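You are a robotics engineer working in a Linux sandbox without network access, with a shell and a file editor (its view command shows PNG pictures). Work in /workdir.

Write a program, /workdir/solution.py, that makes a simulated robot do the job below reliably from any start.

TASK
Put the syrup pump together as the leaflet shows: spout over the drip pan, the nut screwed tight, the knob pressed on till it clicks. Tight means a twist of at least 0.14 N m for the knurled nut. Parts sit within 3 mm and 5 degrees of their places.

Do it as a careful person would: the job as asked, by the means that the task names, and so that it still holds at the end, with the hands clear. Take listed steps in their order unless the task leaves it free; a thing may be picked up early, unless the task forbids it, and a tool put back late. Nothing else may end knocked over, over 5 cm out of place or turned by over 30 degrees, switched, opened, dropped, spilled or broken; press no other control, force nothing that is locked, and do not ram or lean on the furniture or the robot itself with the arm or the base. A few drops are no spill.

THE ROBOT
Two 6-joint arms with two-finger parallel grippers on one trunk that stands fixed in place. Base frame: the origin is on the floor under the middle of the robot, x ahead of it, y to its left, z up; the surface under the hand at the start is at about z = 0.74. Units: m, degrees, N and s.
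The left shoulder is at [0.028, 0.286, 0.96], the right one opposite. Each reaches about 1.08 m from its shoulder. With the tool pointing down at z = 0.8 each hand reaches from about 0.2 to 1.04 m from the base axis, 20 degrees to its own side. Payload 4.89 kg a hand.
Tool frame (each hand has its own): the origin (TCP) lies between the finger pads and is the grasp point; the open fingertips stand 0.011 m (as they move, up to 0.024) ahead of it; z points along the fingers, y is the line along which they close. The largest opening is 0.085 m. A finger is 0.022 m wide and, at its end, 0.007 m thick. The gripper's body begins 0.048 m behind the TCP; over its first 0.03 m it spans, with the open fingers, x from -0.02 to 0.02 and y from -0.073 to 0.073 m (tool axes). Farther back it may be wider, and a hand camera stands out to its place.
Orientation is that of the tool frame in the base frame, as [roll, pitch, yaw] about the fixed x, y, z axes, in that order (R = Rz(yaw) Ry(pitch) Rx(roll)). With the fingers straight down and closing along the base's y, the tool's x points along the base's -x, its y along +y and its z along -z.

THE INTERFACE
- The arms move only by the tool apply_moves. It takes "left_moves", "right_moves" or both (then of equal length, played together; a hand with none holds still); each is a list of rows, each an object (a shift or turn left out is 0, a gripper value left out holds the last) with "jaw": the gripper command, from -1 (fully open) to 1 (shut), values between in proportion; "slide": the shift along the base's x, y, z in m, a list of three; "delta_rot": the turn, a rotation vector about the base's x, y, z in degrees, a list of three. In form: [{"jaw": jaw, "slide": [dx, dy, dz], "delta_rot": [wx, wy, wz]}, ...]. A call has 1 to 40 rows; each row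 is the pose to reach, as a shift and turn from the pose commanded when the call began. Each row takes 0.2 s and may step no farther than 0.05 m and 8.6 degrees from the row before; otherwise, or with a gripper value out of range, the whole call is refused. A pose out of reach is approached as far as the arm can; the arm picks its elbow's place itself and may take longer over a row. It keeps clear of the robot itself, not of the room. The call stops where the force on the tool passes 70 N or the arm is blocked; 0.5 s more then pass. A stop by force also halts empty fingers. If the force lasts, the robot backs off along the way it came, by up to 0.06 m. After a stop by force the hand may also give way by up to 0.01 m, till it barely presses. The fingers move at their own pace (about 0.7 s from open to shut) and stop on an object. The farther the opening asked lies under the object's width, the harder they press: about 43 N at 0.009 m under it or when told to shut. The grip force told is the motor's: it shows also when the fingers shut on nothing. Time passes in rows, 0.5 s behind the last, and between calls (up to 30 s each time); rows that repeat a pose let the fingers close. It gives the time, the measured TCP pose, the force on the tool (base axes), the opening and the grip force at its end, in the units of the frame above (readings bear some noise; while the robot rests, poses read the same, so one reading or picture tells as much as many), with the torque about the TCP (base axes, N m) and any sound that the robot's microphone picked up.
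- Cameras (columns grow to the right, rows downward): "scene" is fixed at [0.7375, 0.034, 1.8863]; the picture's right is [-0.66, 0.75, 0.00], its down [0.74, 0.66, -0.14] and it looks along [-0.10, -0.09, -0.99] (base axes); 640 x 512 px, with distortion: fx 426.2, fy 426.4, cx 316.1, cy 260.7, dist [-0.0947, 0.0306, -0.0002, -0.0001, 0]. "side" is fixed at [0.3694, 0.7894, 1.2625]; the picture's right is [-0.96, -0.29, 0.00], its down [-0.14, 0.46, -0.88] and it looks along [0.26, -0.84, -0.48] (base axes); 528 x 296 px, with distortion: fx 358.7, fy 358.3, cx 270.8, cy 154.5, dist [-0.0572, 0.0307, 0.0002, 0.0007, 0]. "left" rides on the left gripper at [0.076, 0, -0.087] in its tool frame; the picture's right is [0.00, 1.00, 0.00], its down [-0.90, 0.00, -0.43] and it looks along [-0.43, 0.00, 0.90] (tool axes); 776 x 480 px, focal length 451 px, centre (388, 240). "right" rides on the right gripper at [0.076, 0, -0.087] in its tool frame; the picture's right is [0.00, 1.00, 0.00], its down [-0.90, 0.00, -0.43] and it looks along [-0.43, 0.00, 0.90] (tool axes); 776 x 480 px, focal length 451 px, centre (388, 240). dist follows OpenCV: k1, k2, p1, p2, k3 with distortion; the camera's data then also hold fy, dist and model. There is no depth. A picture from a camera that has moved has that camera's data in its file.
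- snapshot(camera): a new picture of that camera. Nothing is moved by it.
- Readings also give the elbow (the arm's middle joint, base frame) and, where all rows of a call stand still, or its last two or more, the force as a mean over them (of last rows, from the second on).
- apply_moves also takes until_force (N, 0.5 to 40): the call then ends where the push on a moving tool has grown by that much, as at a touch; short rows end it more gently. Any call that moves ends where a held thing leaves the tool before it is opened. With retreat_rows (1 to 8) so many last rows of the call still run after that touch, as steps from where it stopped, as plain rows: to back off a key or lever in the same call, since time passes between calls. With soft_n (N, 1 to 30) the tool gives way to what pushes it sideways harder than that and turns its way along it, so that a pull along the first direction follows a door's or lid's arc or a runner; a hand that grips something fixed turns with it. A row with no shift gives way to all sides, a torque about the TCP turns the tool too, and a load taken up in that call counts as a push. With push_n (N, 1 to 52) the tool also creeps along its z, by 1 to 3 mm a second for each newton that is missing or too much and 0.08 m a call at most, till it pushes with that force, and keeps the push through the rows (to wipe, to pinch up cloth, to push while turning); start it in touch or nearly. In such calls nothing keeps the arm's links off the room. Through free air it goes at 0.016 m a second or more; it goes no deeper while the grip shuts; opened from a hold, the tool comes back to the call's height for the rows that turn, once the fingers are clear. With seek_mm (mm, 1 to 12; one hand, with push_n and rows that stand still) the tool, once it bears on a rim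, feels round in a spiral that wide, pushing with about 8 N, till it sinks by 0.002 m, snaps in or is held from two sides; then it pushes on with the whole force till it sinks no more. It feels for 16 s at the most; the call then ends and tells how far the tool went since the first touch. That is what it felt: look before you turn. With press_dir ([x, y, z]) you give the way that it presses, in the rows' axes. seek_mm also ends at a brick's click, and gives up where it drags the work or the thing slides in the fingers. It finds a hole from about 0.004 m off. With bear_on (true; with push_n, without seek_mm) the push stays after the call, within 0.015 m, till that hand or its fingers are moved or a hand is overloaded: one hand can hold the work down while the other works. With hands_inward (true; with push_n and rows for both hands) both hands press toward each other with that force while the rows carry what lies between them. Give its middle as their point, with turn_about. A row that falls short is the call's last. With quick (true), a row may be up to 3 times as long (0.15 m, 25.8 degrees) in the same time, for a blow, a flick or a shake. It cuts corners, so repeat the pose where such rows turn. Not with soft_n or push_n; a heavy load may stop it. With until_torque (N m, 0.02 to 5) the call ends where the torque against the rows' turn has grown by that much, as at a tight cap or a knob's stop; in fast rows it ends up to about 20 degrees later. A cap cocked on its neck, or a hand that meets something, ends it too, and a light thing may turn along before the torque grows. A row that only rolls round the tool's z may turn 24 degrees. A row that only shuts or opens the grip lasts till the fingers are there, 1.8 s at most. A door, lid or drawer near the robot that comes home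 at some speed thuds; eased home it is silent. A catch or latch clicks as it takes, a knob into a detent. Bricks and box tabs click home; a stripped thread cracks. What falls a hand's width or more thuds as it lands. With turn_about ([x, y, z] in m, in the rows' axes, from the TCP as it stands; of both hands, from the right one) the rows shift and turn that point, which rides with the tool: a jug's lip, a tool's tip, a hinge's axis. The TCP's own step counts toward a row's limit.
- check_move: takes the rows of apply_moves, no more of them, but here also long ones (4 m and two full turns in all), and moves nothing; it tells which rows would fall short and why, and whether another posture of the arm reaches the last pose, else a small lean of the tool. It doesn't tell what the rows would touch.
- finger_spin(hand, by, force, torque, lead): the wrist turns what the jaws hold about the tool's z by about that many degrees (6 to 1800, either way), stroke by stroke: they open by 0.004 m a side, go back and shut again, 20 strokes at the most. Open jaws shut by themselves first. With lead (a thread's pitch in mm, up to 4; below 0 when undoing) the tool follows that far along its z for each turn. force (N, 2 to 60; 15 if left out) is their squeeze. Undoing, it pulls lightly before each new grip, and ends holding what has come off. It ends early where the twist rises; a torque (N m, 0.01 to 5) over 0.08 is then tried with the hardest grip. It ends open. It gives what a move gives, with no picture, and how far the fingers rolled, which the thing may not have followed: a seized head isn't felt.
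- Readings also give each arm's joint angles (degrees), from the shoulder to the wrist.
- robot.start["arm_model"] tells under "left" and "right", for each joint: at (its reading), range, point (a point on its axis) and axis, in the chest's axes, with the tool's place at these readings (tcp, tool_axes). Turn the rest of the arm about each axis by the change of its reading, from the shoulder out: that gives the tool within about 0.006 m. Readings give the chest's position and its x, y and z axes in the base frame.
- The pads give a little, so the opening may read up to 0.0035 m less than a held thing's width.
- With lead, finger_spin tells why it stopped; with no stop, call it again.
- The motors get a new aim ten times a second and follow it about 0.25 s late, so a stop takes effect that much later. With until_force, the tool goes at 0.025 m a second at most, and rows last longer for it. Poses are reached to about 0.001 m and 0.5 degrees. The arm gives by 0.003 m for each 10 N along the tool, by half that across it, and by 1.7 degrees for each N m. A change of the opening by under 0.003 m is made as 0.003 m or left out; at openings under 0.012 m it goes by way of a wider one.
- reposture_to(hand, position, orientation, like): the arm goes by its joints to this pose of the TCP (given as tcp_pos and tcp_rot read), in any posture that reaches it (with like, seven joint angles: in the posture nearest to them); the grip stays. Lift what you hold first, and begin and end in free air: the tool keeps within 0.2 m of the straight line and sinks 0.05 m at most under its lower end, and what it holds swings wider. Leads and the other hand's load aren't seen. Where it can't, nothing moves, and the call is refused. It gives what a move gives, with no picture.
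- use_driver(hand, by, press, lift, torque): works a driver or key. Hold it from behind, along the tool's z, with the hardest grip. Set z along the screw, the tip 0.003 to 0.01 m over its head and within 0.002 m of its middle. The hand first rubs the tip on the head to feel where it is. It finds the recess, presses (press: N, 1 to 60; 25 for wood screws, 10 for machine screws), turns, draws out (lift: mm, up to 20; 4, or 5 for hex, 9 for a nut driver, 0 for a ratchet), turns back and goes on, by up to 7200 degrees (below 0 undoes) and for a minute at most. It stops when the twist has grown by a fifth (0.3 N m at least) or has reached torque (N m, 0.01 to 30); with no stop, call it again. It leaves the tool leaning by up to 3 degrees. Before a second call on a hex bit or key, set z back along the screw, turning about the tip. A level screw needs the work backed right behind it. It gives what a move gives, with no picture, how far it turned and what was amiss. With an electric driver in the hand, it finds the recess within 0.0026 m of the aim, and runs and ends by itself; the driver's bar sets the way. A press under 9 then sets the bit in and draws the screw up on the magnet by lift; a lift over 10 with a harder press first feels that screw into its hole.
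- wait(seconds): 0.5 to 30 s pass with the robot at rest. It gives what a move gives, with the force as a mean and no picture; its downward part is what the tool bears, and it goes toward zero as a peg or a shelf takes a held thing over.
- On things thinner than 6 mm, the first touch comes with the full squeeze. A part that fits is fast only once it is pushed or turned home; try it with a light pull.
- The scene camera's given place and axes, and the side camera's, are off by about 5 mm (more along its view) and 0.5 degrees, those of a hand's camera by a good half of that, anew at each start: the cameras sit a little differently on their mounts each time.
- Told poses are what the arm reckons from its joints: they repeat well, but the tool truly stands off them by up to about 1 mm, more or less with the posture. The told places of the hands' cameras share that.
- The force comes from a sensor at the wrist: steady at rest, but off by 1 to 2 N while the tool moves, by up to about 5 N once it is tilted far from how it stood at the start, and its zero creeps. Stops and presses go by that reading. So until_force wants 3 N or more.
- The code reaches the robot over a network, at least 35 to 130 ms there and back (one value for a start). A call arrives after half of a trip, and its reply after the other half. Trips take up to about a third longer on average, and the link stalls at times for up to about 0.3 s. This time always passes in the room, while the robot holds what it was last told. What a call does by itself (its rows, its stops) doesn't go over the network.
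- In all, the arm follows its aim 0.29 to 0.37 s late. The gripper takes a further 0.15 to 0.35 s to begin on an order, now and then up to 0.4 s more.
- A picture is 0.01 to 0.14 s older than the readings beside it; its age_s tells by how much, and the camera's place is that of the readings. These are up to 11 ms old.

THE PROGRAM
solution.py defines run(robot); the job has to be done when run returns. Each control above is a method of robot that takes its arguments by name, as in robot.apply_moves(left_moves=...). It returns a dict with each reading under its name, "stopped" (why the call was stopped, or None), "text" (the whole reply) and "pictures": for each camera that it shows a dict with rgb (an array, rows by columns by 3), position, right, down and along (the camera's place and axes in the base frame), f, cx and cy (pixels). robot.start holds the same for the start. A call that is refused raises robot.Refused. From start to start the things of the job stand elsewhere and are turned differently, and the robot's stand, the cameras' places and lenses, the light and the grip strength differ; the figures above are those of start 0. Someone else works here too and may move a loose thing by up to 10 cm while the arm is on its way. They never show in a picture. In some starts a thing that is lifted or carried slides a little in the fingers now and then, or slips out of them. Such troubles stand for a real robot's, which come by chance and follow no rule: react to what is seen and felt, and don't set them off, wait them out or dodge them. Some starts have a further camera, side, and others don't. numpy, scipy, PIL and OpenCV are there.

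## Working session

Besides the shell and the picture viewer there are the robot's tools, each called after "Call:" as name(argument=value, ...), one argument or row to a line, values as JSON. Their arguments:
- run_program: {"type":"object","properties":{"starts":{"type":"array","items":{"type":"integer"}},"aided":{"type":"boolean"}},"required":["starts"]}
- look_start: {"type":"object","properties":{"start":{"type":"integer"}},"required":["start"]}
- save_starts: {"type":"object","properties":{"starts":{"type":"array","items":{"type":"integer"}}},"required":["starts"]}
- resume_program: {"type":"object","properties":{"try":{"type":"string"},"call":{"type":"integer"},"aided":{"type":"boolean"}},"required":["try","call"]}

Start 0 reads:
clock: 0.0
left_tcp_pos: [0.5346, 0.1691, 1.0462]
left_tcp_rot: [-180.0, 0.0, -180.0]
left_ft_force: [0.0, 0.0, 0.0]
left_moment: [0.0, 0.0, 0.0]
left_gripper_width: 0.0851
left_finger_force: 0.0
left_joint angles: [13.4, 5.3, 0.0, 98.7, 104.0, 90.0, 13.4]
left_elbow: [0.0972, 0.4042, 1.3829]
right_tcp_pos: [0.6652, -0.3963, 1.0565]
right_tcp_rot: [-179.9, 0.0, -180.0]
right_ft_force: [0.0, 0.0, 0.0]
right_moment: [0.0, 0.0, 0.0]
right_gripper_width: 0.0851
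right_finger_force: 0.1
right_joint angles: [-10.5, 14.4, 0.0, 86.3, 100.8, 90.1, -10.5]
right_elbow: [0.1652, -0.432, 1.3722]
chest position: [-0.0002, -0.0001, 0.9601]
chest axes: [[1.0, -0.0002, 0.0], [0.0002, 1.0, 0.0], [0.0, 0.0, 1.0]]
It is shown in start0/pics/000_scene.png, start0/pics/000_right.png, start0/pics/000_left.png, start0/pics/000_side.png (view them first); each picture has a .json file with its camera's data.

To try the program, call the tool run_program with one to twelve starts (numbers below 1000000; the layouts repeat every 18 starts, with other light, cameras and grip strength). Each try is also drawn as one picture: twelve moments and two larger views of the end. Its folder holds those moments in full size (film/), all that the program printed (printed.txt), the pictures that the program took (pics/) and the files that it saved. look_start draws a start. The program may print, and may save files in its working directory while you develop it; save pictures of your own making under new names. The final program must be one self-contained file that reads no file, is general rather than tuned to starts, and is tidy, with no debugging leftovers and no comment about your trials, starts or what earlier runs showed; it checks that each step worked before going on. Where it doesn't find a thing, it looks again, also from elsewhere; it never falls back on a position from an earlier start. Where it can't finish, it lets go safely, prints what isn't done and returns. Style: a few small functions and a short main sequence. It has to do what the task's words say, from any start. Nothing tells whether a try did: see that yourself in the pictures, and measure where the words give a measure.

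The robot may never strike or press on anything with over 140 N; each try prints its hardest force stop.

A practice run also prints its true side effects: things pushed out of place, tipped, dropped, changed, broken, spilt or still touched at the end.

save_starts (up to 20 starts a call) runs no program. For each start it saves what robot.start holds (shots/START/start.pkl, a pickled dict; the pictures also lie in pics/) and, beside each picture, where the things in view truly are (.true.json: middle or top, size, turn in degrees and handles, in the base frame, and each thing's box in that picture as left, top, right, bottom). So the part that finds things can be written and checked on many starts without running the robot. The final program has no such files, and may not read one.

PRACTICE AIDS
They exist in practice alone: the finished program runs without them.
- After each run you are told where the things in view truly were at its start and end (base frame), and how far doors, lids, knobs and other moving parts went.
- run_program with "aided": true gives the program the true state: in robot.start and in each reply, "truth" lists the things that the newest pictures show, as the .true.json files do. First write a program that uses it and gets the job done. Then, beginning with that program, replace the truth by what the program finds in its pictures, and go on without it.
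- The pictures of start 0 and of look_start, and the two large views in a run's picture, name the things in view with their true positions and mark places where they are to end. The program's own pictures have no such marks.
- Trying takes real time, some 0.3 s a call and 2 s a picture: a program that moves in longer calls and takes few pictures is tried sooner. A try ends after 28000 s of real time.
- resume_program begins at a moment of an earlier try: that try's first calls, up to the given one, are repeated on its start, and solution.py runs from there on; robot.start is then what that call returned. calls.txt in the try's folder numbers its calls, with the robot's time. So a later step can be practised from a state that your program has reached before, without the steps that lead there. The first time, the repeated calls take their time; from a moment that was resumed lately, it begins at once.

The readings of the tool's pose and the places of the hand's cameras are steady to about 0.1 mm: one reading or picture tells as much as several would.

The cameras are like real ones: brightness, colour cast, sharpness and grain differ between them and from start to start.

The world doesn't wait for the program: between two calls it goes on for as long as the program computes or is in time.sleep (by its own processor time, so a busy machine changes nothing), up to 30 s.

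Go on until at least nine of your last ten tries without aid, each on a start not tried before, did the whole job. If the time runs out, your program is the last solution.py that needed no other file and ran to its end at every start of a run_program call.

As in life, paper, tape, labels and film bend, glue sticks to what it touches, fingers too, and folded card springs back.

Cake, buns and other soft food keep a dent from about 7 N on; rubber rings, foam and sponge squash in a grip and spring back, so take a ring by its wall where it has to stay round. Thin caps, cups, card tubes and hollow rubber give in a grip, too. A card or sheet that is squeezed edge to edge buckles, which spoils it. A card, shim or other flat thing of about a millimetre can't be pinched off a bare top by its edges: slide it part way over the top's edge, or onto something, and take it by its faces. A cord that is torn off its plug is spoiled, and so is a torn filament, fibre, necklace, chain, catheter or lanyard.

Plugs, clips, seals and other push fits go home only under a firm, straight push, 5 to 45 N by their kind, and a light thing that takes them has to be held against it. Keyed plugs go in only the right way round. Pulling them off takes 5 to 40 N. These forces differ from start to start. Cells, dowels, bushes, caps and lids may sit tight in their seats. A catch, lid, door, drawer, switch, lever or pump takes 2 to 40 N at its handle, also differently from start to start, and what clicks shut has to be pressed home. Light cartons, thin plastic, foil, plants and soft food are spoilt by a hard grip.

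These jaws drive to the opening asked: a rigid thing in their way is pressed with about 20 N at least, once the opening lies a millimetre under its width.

```bash
cd /workdir; ls -laR . | head -60; cat start0/pics/*.json; nproc; free -g; python3 -c "import cv2, scipy, numpy; print(cv2.__version__, scipy.__version__, numpy.__version__)"
```

```text
.:
total 16
drwxr-xr-x  4 agent agent 4096 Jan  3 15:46 .
drwxr-xr-x 22 root  root  4096 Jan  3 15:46 ..
drwxr-xr-x  2 agent agent 4096 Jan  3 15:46 pics
drwxr-xr-x  3 agent agent 4096 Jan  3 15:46 start0

./pics:
total 8
drwxr-xr-x 2 agent agent 4096 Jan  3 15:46 .
drwxr-xr-x 4 agent agent 4096 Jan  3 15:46 ..

./start0:
total 12
drwxr-xr-x 3 agent agent 4096 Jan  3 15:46 .
drwxr-xr-x 4 agent agent 4096 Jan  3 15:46 ..
drwxr-xr-x 2 agent agent 4096 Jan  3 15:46 pics

./start0/pics:
total 1704
drwxr-xr-x 2 agent agent   4096 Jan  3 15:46 .
drwxr-xr-x 3 agent agent   4096 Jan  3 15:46 ..
-rw-r--r-- 1 agent agent    192 Jan  1  1970 000_left.json
-rw-r--r-- 1 agent agent 399275 Jan  1  1970 000_left.png
-rw-r--r-- 1 agent agent    196 Jan  1  1970 000_right.json
-rw-r--r-- 1 agent agent 547710 Jan  1  1970 000_right.png
-rw-r--r-- 1 agent agent    277 Jan  1  1970 000_scene.json
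-rw-r--r-- 1 agent agent 491487 Jan  1  1970 000_scene.png
-rw-r--r-- 1 agent agent    275 Jan  1  1970 000_side.json
-rw-r--r-- 1 agent agent 277197 Jan  1  1970 000_side.png
{"position": [0.459, 0.169, 1.1329], "right": [0.0004, 1.0, 0.001], "down": [0.9021, -0.0008, 0.4316], "along": [0.4316, 0.0007, -0.9021], "f": 450.9, "cx": 388.0, "cy": 240.0, "age_s": 0.091}{"position": [0.5898, -0.396, 1.1432], "right": [-0.0006, 1.0, -0.0005], "down": [0.9022, 0.0007, 0.4312], "along": [0.4312, -0.0002, -0.9022], "f": 450.9, "cx": 388.0, "cy": 240.0, "age_s": 0.08}{"position": [0.7375, 0.034, 1.8863], "right": [-0.6636, 0.7481, 0.0], "down": [0.7411, 0.6573, -0.1369], "along": [-0.1024, -0.0908, -0.9906], "f": 426.2, "cx": 316.1, "cy": 260.7, "fy": 426.4, "dist": [-0.0947, 0.0306, -0.0002, -0.0001, 0], "model": "radial", "age_s": 0.075}{"position": [0.3694, 0.7894, 1.2625], "right": [-0.957, -0.2901, 0.0], "down": [-0.138, 0.4552, -0.8796], "along": [0.2552, -0.8418, -0.4757], "f": 358.7, "cx": 270.8, "cy": 154.5, "fy": 358.3, "dist": [-0.0572, 0.0307, 0.0002, 0.0007, 0], "model": "radial", "age_s": 0.069}2
               total        used        free      shared  buff/cache   available
Mem:               3           0           3           0           0           3
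Swap:              0           0           0
4.12.0 1.16.1 2.3.5
```

View /workdir/start0/pics/000_scene.png

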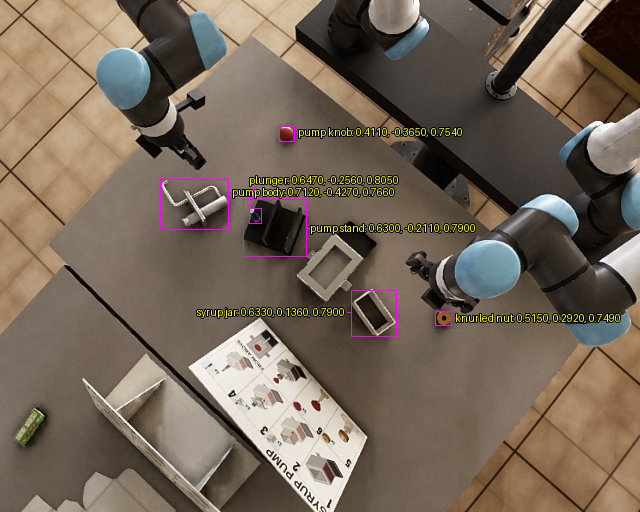

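View /workdir/start0/pics/000_right.png

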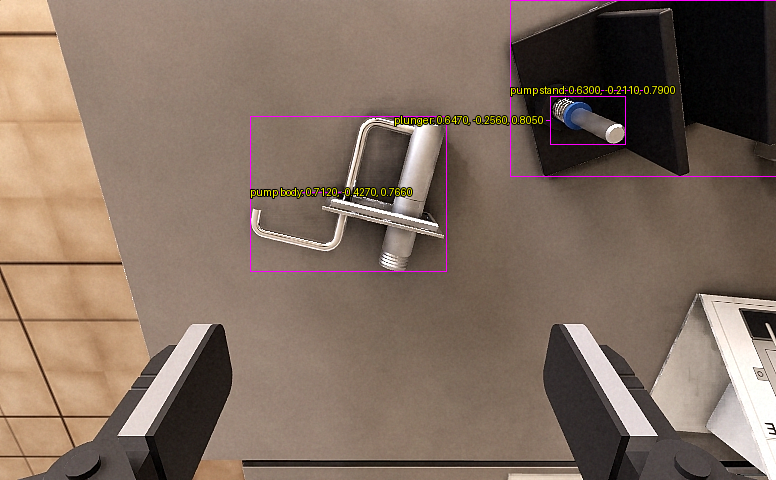

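View /workdir/start0/pics/000_left.png

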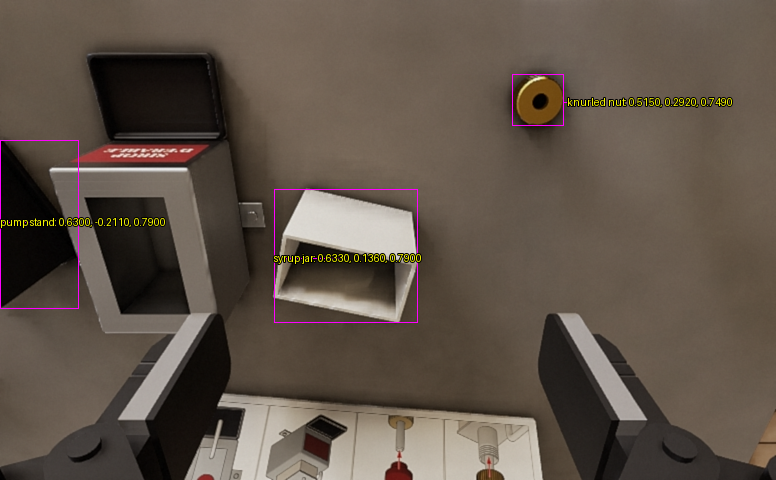

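View /workdir/start0/pics/000_side.png

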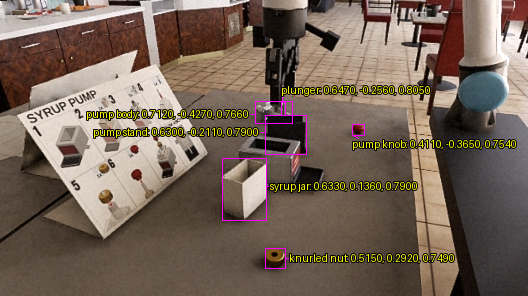

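Call:
save_starts(
  starts=[0,1,2,3,4,5,6,7,8,9,10,11,12,13,14,15,16,17],
)

```text
shots/0: start.pkl, pics/000_scene.true.json, pics/000_right.true.json, pics/000_left.true.json, pics/000_side.true.json
shots/1: start.pkl, pics/000_scene.true.json, pics/000_right.true.json, pics/000_left.true.json, pics/000_side.true.json
shots/2: start.pkl, pics/000_scene.true.json, pics/000_right.true.json, pics/000_left.true.json, pics/000_side.true.json
shots/3: start.pkl, pics/000_scene.true.json, pics/000_right.true.json, pics/000_left.true.json, pics/000_side.true.json
shots/4: start.pkl, pics/000_scene.true.json, pics/000_right.true.json, pics/000_left.true.json, pics/000_side.true.json
shots/5: start.pkl, pics/000_scene.true.json, pics/000_right.true.json, pics/000_left.true.json, pics/000_side.true.json
shots/6: start.pkl, pics/000_scene.true.json, pics/000_right.true.json, pics/000_left.true.json, pics/000_side.true.json
shots/7: start.pkl, pics/000_scene.true.json, pics/000_right.true.json, pics/000_left.true.json, pics/000_side.true.json
shots/8: start.pkl, pics/000_scene.true.json, pics/000_right.true.json, pics/000_left.true.json, pics/000_side.true.json
shots/9: start.pkl, pics/000_scene.true.json, pics/000_right.true.json, pics/000_left.true.json, pics/000_side.true.json
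shots/10: start.pkl, pics/000_scene.true.json, pics/000_right.true.json, pics/000_left.true.json, pics/000_side.true.json
shots/11: start.pkl, pics/000_scene.true.json, pics/000_right.true.json, pics/000_left.true.json, pics/000_side.true.json
shots/12: start.pkl, pics/000_scene.true.json, pics/000_right.true.json, pics/000_left.true.json, pics/000_side.true.json
shots/13: start.pkl, pics/000_scene.true.json, pics/000_right.true.json, pics/000_left.true.json, pics/000_side.true.json
shots/14: start.pkl, pics/000_scene.true.json, pics/000_right.true.json, pics/000_left.true.json, pics/000_side.true.json
shots/15: start.pkl, pics/000_scene.true.json, pics/000_right.true.json, pics/000_left.true.json, pics/000_side.true.json
shots/16: start.pkl, pics/000_scene.true.json, pics/000_right.true.json, pics/000_left.true.json, pics/000_side.true.json
shots/17: start.pkl, pics/000_scene.true.json, pics/000_right.true.json, pics/000_left.true.json, pics/000_side.true.json
```

```bash
cd /workdir; ls shots/0/pics shots/1/pics; cat shots/0/pics/000_scene.true.json; echo; python3 -c "
import pickle
s=pickle.load(open('shots/0/start.pkl','rb'))
for k,v in s.items():
    if k=='pictures':
        for c,p in v.items(): print(c,{a:(b if a!='rgb' else b.shape) for a,b in p.items()})
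    else: print(k,v)
"
```

```text
shots/0/pics:
000_left.json
000_left.png
000_left.true.json
000_right.json
000_right.png
000_right.true.json
000_scene.json
000_scene.png
000_scene.true.json
000_side.json
000_side.png
000_side.true.json

shots/1/pics:
000_left.json
000_left.png
000_left.true.json
000_right.json
000_right.png
000_right.true.json
000_scene.json
000_scene.png
000_scene.true.json
000_side.json
000_side.png
000_side.true.json
{"time_s": 0.0, "things": [{"name": "syrup jar", "centre": [0.633, 0.136, 0.79], "size": [0.056, 0.1, 0.1], "yaw": -14.0, "tilt": 0, "foot_top_z": [0.74, 0.84], "box": [351, 290, 396, 336]}, {"name": "pump body", "centre": [0.712, -0.427, 0.766], "size": [0.06, 0.166, 0.133], "yaw": -15.0, "tilt": 79, "foot_top_z": [0.724, 0.808], "box": [160, 179, 228, 229]}, {"name": "plunger", "centre": [0.647, -0.256, 0.805], "size": [0.02, 0.02, 0.115], "yaw": -69.0, "tilt": 0, "foot_top_z": [0.748, 0.863], "box": [249, 208, 261, 223]}, {"name": "knurled nut", "centre": [0.515, 0.292, 0.749], "size": [0.038, 0.038, 0.018], "yaw": 163.0, "tilt": 0, "foot_top_z": [0.74, 0.758], "box": [435, 311, 451, 325]}, {"name": "pump knob", "centre": [0.411, -0.365, 0.754], "size": [0.04, 0.04, 0.028], "yaw": -57.0, "tilt": 0, "foot_top_z": [0.74, 0.768], "box": [279, 126, 294, 141]}, {"name": "pump stand", "centre": [0.63, -0.211, 0.79], "size": [0.14, 0.12, 0.1], "yaw": -69.0, "tilt": 0, "foot_top_z": [0.74, 0.84], "box": [243, 199, 306, 256]}]}
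stopped None
text clock: 0.0
left_tcp_pos: [0.5346, 0.1691, 1.0462]
left_tcp_rot: [-180.0, 0.0, -180.0]
left_ft_force: [0.0, 0.0, 0.0]
left_moment: [0.0, 0.0, 0.0]
left_gripper_width: 0.0851
left_finger_force: 0.0
left_joint angles: [13.4, 5.3, 0.0, 98.7, 104.0, 90.0, 13.4]
left_elbow: [0.0972, 0.4042, 1.3829]
right_tcp_pos: [0.6652, -0.3963, 1.0565]
right_tcp_rot: [-179.9, 0.0, -180.0]
right_ft_force: [0.0, 0.0, 0.0]
right_moment: [0.0, 0.0, 0.0]
right_gripper_width: 0.0851
right_finger_force: 0.1
right_joint angles: [-10.5, 14.4, 0.0, 86.3, 100.8, 90.1, -10.5]
right_elbow: [0.1652, -0.432, 1.3722]
chest position: [-0.0002, -0.0001, 0.9601]
chest axes: [[1.0, -0.0002, 0.0], [0.0002, 1.0, 0.0], [0.0, 0.0, 1.0]]
clock 0.0
left_tcp_pos [0.5346, 0.1691, 1.0462]
left_tcp_rot [-180.0, 0.0, -180.0]
left_ft_force [0.0, 0.0, 0.0]
left_moment [0.0, 0.0, 0.0]
left_gripper_width 0.0851
left_finger_force 0.0
left_joint angles [13.4, 5.3, 0.0, 98.7, 104.0, 90.0, 13.4]
left_elbow [0.0972, 0.4042, 1.3829]
right_tcp_pos [0.6652, -0.3963, 1.0565]
right_tcp_rot [-179.9, 0.0, -180.0]
right_ft_force [0.0, 0.0, 0.0]
right_moment [0.0, 0.0, 0.0]
right_gripper_width 0.0851
right_finger_force 0.1
right_joint angles [-10.5, 14.4, 0.0, 86.3, 100.8, 90.1, -10.5]
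right_elbow [0.1652, -0.432, 1.3722]
chest position [-0.0002, -0.0001, 0.9601]
chest axes [[1.0, -0.0002, 0.0], [0.0002, 1.0, 0.0], [0.0, 0.0, 1.0]]
scene {'position': array([0.7375, 0.034 , 1.8863]), 'right': array([-0.6636,  0.7481,  0.    ]), 'down': array([ 0.7411,  0.6573, -0.1369]), 'along': array([-0.1024, -0.0908, -0.9906]), 'f': 426.2, 'cx': 316.1, 'cy': 260.7, 'fy': 426.4, 'dist': array([-0.0947,  0.0306, -0.0002, -0.0001,  0.    ]), 'model': 'radial', 'age_s': 0.075, 'rgb': (512, 640, 3)}
right {'position': array([ 0.5898, -0.396 ,  1.1432]), 'right': array([-6.e-04,  1.e+00, -5.e-04]), 'down': array([9.022e-01, 7.000e-04, 4.312e-01]), 'along': array([ 4.312e-01, -2.000e-04, -9.022e-01]), 'f': 450.9, 'cx': 388.0, 'cy': 240.0, 'age_s': 0.08, 'rgb': (480, 776, 3)}
left {'position': array([0.459 , 0.169 , 1.1329]), 'right': array([4.e-04, 1.e+00, 1.e-03]), 'down': array([ 9.021e-01, -8.000e-04,  4.316e-01]), 'along': array([ 4.316e-01,  7.000e-04, -9.021e-01]), 'f': 450.9, 'cx': 388.0, 'cy': 240.0, 'age_s': 0.091, 'rgb': (480, 776, 3)}
side {'position': array([0.3694, 0.7894, 1.2625]), 'right': array([-0.957 , -0.2901,  0.    ]), 'down': array([-0.138 ,  0.4552, -0.8796]), 'along': array([ 0.2552, -0.8418, -0.4757]), 'f': 358.7, 'cx': 270.8, 'cy': 154.5, 'fy': 358.3, 'dist': array([-0.0572,  0.0307,  0.0002,  0.0007,  0.    ]), 'model': 'radial', 'age_s': 0.069, 'rgb': (296, 528, 3)}
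arm_model {'left': {'at': [13.42, 5.3, 0.0, 98.7, 104.02, 90.03, 13.39], 'range': [[-170.0, 170.0], [-95.0, 112.0], [0.0, 0.0], [2.0, 164.0], [-66.0, 273.0], [-170.0, 170.0], [-175.0, 175.0]], 'point': [[0.06, 0.42, 0.0], [0.028, 0.2858, 0.0], [0.028, 0.2858, 0.0], [0.0966, 0.4041, 0.4232], [0.4665, 0.3158, 0.3283], [0.4371, 0.1922, 0.3283], [0.5344, 0.1691, 0.2284]], 'axis': [[0.0, 0.0, -1.0], [0.2321, 0.9727, 0.0], [0.0, 0.0, 0.0], [0.2321, 0.9727, 0.0], [-0.2321, -0.9727, 0.0], [0.9727, -0.2321, 0.0004], [-0.0005, -0.0004, 1.0]], 'slides': [False, False, False, False, False, False, False], 'tcp': [0.5344, 0.1691, 0.0863], 'tool_axes': [[-1.0, 0.0006, -0.0005], [0.0006, 1.0, 0.0004], [0.0005, 0.0004, -1.0]]}, 'right': {'at': [-10.5, 14.41, 0.0, 86.35, 100.76, 90.07, -10.51], 'range': [[-170.0, 170.0], [-95.0, 112.0], [0.0, 0.0], [2.0, 164.0], [-66.0, 273.0], [-170.0, 170.0], [-175.0, 175.0]], 'point': [[0.06, -0.42, 0.0], [0.0852, -0.2843, 0.0], [0.0852, -0.2843, 0.0], [0.1653, -0.4324, 0.4116], [0.5439, -0.5026, 0.3385], [0.5671, -0.3777, 0.3385], [0.6654, -0.3961, 0.2385]], 'axis': [[0.0, 0.0, 1.0], [0.1823, 0.9832, 0.0], [0.0, 0.0, 0.0], [0.1823, 0.9832, 0.0], [-0.1823, -0.9832, 0.0], [-0.9832, 0.1823, -0.0001], [-0.0001, -0.0012, -1.0]], 'slides': [False, False, False, False, False, False, False], 'tcp': [0.6654, -0.3962, 0.0964], 'tool_axes': [[-1.0, -0.0002, 0.0001], [-0.0002, 1.0, -0.0012], [-0.0001, -0.0012, -1.0]]}}
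```

```bash
cd /workdir; python3 -c "
import cv2,numpy as np,pickle
ims=[]
for i in range(18):
    s=pickle.load(open(f'shots/{i}/start.pkl','rb'))
    print(i,{c:(p['rgb'].shape,np.round(p['position'],2).tolist(),p['f']) for c,p in s['pictures'].items()}, s['left_tcp_pos'], s['right_tcp_pos'])
    im=cv2.resize(s['pictures']['scene']['rgb'][:,:,::-1],(640,512))
    cv2.putText(im,str(i),(10,30),0,1,(0,255,0),2)
    ims.append(im)
for k in range(3):
    cv2.imwrite(f'pics/m{k}.png',np.vstack([np.hstack(ims[6*k:6*k+3]),np.hstack(ims[6*k+3:6*k+6])]))
"
```

```text
0 {'scene': ((512, 640, 3), [0.74, 0.03, 1.89], 426.2), 'right': ((480, 776, 3), [0.59, -0.4, 1.14], 450.9), 'left': ((480, 776, 3), [0.46, 0.17, 1.13], 450.9), 'side': ((296, 528, 3), [0.37, 0.79, 1.26], 358.7)} [0.5346, 0.1691, 1.0462] [0.6652, -0.3963, 1.0565]
1 {'scene': ((512, 640, 3), [0.24, 0.07, 2.12], 628.4), 'right': ((480, 776, 3), [0.52, -0.36, 1.11], 450.9), 'left': ((480, 776, 3), [0.51, 0.25, 1.2], 450.9), 'side': ((296, 528, 3), [0.17, 0.66, 1.26], 386.7)} [0.5852, 0.2481, 1.111] [0.5911, -0.3652, 1.0239]
2 {'scene': ((512, 640, 3), [0.24, -0.27, 2.21], 628.4), 'right': ((480, 776, 3), [0.4, -0.36, 1.21], 450.9), 'left': ((480, 776, 3), [0.47, 0.11, 1.17], 450.9), 'side': ((296, 528, 3), [0.13, 0.99, 1.24], 386.7)} [0.5498, 0.1091, 1.0824] [0.4779, -0.3604, 1.1226]
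3 {'scene': ((512, 640, 3), [0.46, -0.2, 2.1], 628.4), 'right': ((480, 776, 3), [0.47, -0.27, 1.21], 450.9), 'left': ((480, 776, 3), [0.61, 0.26, 1.11], 450.9), 'side': ((296, 528, 3), [0.06, 0.93, 1.21], 386.7)} [0.6862, 0.2626, 1.0205] [0.5482, -0.269, 1.1245]
4 {'scene': ((512, 640, 3), [0.55, 0.35, 1.82], 511.5), 'right': ((480, 776, 3), [0.45, -0.19, 1.18], 450.9), 'left': ((480, 776, 3), [0.54, 0.28, 1.2], 450.9), 'side': ((296, 528, 3), [0.42, -0.77, 1.13], 366.2)} [0.6154, 0.2753, 1.1152] [0.526, -0.192, 1.0968]
5 {'scene': ((512, 640, 3), [0.57, -0.01, 1.89], 486.5), 'right': ((480, 776, 3), [0.43, -0.24, 1.2], 450.9), 'left': ((480, 776, 3), [0.57, 0.15, 1.14], 450.9), 'side': ((296, 528, 3), [0.58, 0.83, 1.21], 382.4)} [0.6418, 0.1506, 1.0546] [0.5046, -0.2436, 1.1148]
6 {'scene': ((512, 640, 3), [0.46, -0.16, 1.83], 509.7), 'right': ((480, 776, 3), [0.44, -0.22, 1.21], 450.9), 'left': ((480, 776, 3), [0.46, 0.17, 1.13], 450.9), 'side': ((296, 528, 3), [0.01, -0.72, 1.11], 386.7)} [0.5332, 0.1731, 1.0393] [0.515, -0.2212, 1.1189]
7 {'scene': ((512, 640, 3), [0.32, 0.13, 1.77], 496.0), 'right': ((480, 776, 3), [0.57, -0.35, 1.1], 450.9), 'left': ((480, 776, 3), [0.45, 0.19, 1.12], 450.9), 'side': ((296, 528, 3), [0.25, -0.79, 1.24], 348.0)} [0.5283, 0.1871, 1.0332] [0.6462, -0.3503, 1.0179]
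8 {'scene': ((512, 640, 3), [0.33, -0.06, 1.69], 544.2), 'right': ((480, 776, 3), [0.52, -0.34, 1.12], 450.9), 'left': ((480, 776, 3), [0.53, 0.13, 1.18], 450.9), 'side': ((296, 528, 3), [0.38, -0.78, 1.23], 339.8)} [0.6078, 0.1262, 1.0918] [0.5992, -0.3371, 1.0283]
9 {'scene': ((512, 640, 3), [0.43, -0.06, 1.72], 579.8), 'right': ((480, 776, 3), [0.53, -0.27, 1.18], 450.9), 'left': ((480, 776, 3), [0.52, 0.23, 1.21], 450.9), 'side': ((296, 528, 3), [0.13, 0.58, 1.13], 386.7)} [0.5941, 0.2275, 1.1199] [0.6011, -0.2724, 1.0885]
10 {'scene': ((512, 640, 3), [0.37, -0.08, 1.84], 361.9), 'right': ((480, 776, 3), [0.4, -0.42, 1.2], 450.9), 'left': ((480, 776, 3), [0.48, 0.08, 1.17], 450.9), 'side': ((296, 528, 3), [0.04, -0.94, 1.12], 386.7)} [0.5546, 0.0759, 1.0818] [0.4765, -0.4247, 1.1162]
11 {'scene': ((512, 640, 3), [0.52, -0.13, 1.89], 370.9), 'right': ((480, 776, 3), [0.62, -0.4, 1.12], 450.9), 'left': ((480, 776, 3), [0.48, 0.07, 1.12], 450.9), 'side': ((296, 528, 3), [0.27, 0.85, 1.22], 385.0)} [0.5564, 0.0659, 1.0309] [0.7003, -0.4006, 1.0353]
12 {'scene': ((512, 640, 3), [0.64, 0.03, 1.78], 446.7), 'right': ((480, 776, 3), [0.56, -0.3, 1.21], 450.9), 'left': ((480, 776, 3), [0.55, 0.28, 1.17], 450.9), 'side': ((296, 528, 3), [0.52, 0.72, 1.27], 368.7)} [0.6246, 0.2752, 1.0786] [0.6339, -0.3001, 1.1187]
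13 {'scene': ((512, 640, 3), [0.46, 0.02, 1.81], 500.6), 'right': ((480, 776, 3), [0.55, -0.19, 1.12], 450.9), 'left': ((480, 776, 3), [0.44, 0.22, 1.19], 450.9), 'side': ((296, 528, 3), [0.28, 0.86, 1.09], 386.7)} [0.517, 0.2166, 1.1] [0.6224, -0.1868, 1.0289]
14 {'scene': ((512, 640, 3), [0.58, -0.15, 1.8], 506.2), 'right': ((480, 776, 3), [0.55, -0.13, 1.16], 450.9), 'left': ((480, 776, 3), [0.53, 0.39, 1.13], 450.9), 'side': ((296, 528, 3), [0.22, -0.56, 1.17], 386.7)} [0.6092, 0.3938, 1.0415] [0.6208, -0.1348, 1.0772]
15 {'scene': ((512, 640, 3), [0.68, 0.01, 1.88], 407.8), 'right': ((480, 776, 3), [0.54, -0.26, 1.2], 450.9), 'left': ((480, 776, 3), [0.45, 0.19, 1.14], 450.9), 'side': ((296, 528, 3), [-0.07, 0.9, 1.45], 386.7)} [0.5266, 0.1923, 1.0569] [0.6116, -0.2608, 1.1161]
16 {'scene': ((512, 640, 3), [0.47, -0.11, 1.79], 567.4), 'right': ((480, 776, 3), [0.6, -0.36, 1.14], 450.9), 'left': ((480, 776, 3), [0.46, 0.18, 1.17], 450.9), 'side': ((296, 528, 3), [0.32, -1.15, 1.25], 386.7)} [0.5301, 0.1818, 1.0806] [0.6723, -0.362, 1.0583]
17 {'scene': ((512, 640, 3), [0.36, 0.1, 1.75], 474.5), 'right': ((480, 776, 3), [0.46, -0.35, 1.11], 450.9), 'left': ((480, 776, 3), [0.58, 0.27, 1.14], 450.9), 'side': ((296, 528, 3), [-0.15, 0.84, 1.18], 386.7)} [0.6565, 0.2712, 1.0541] [0.5378, -0.3478, 1.0228]
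```

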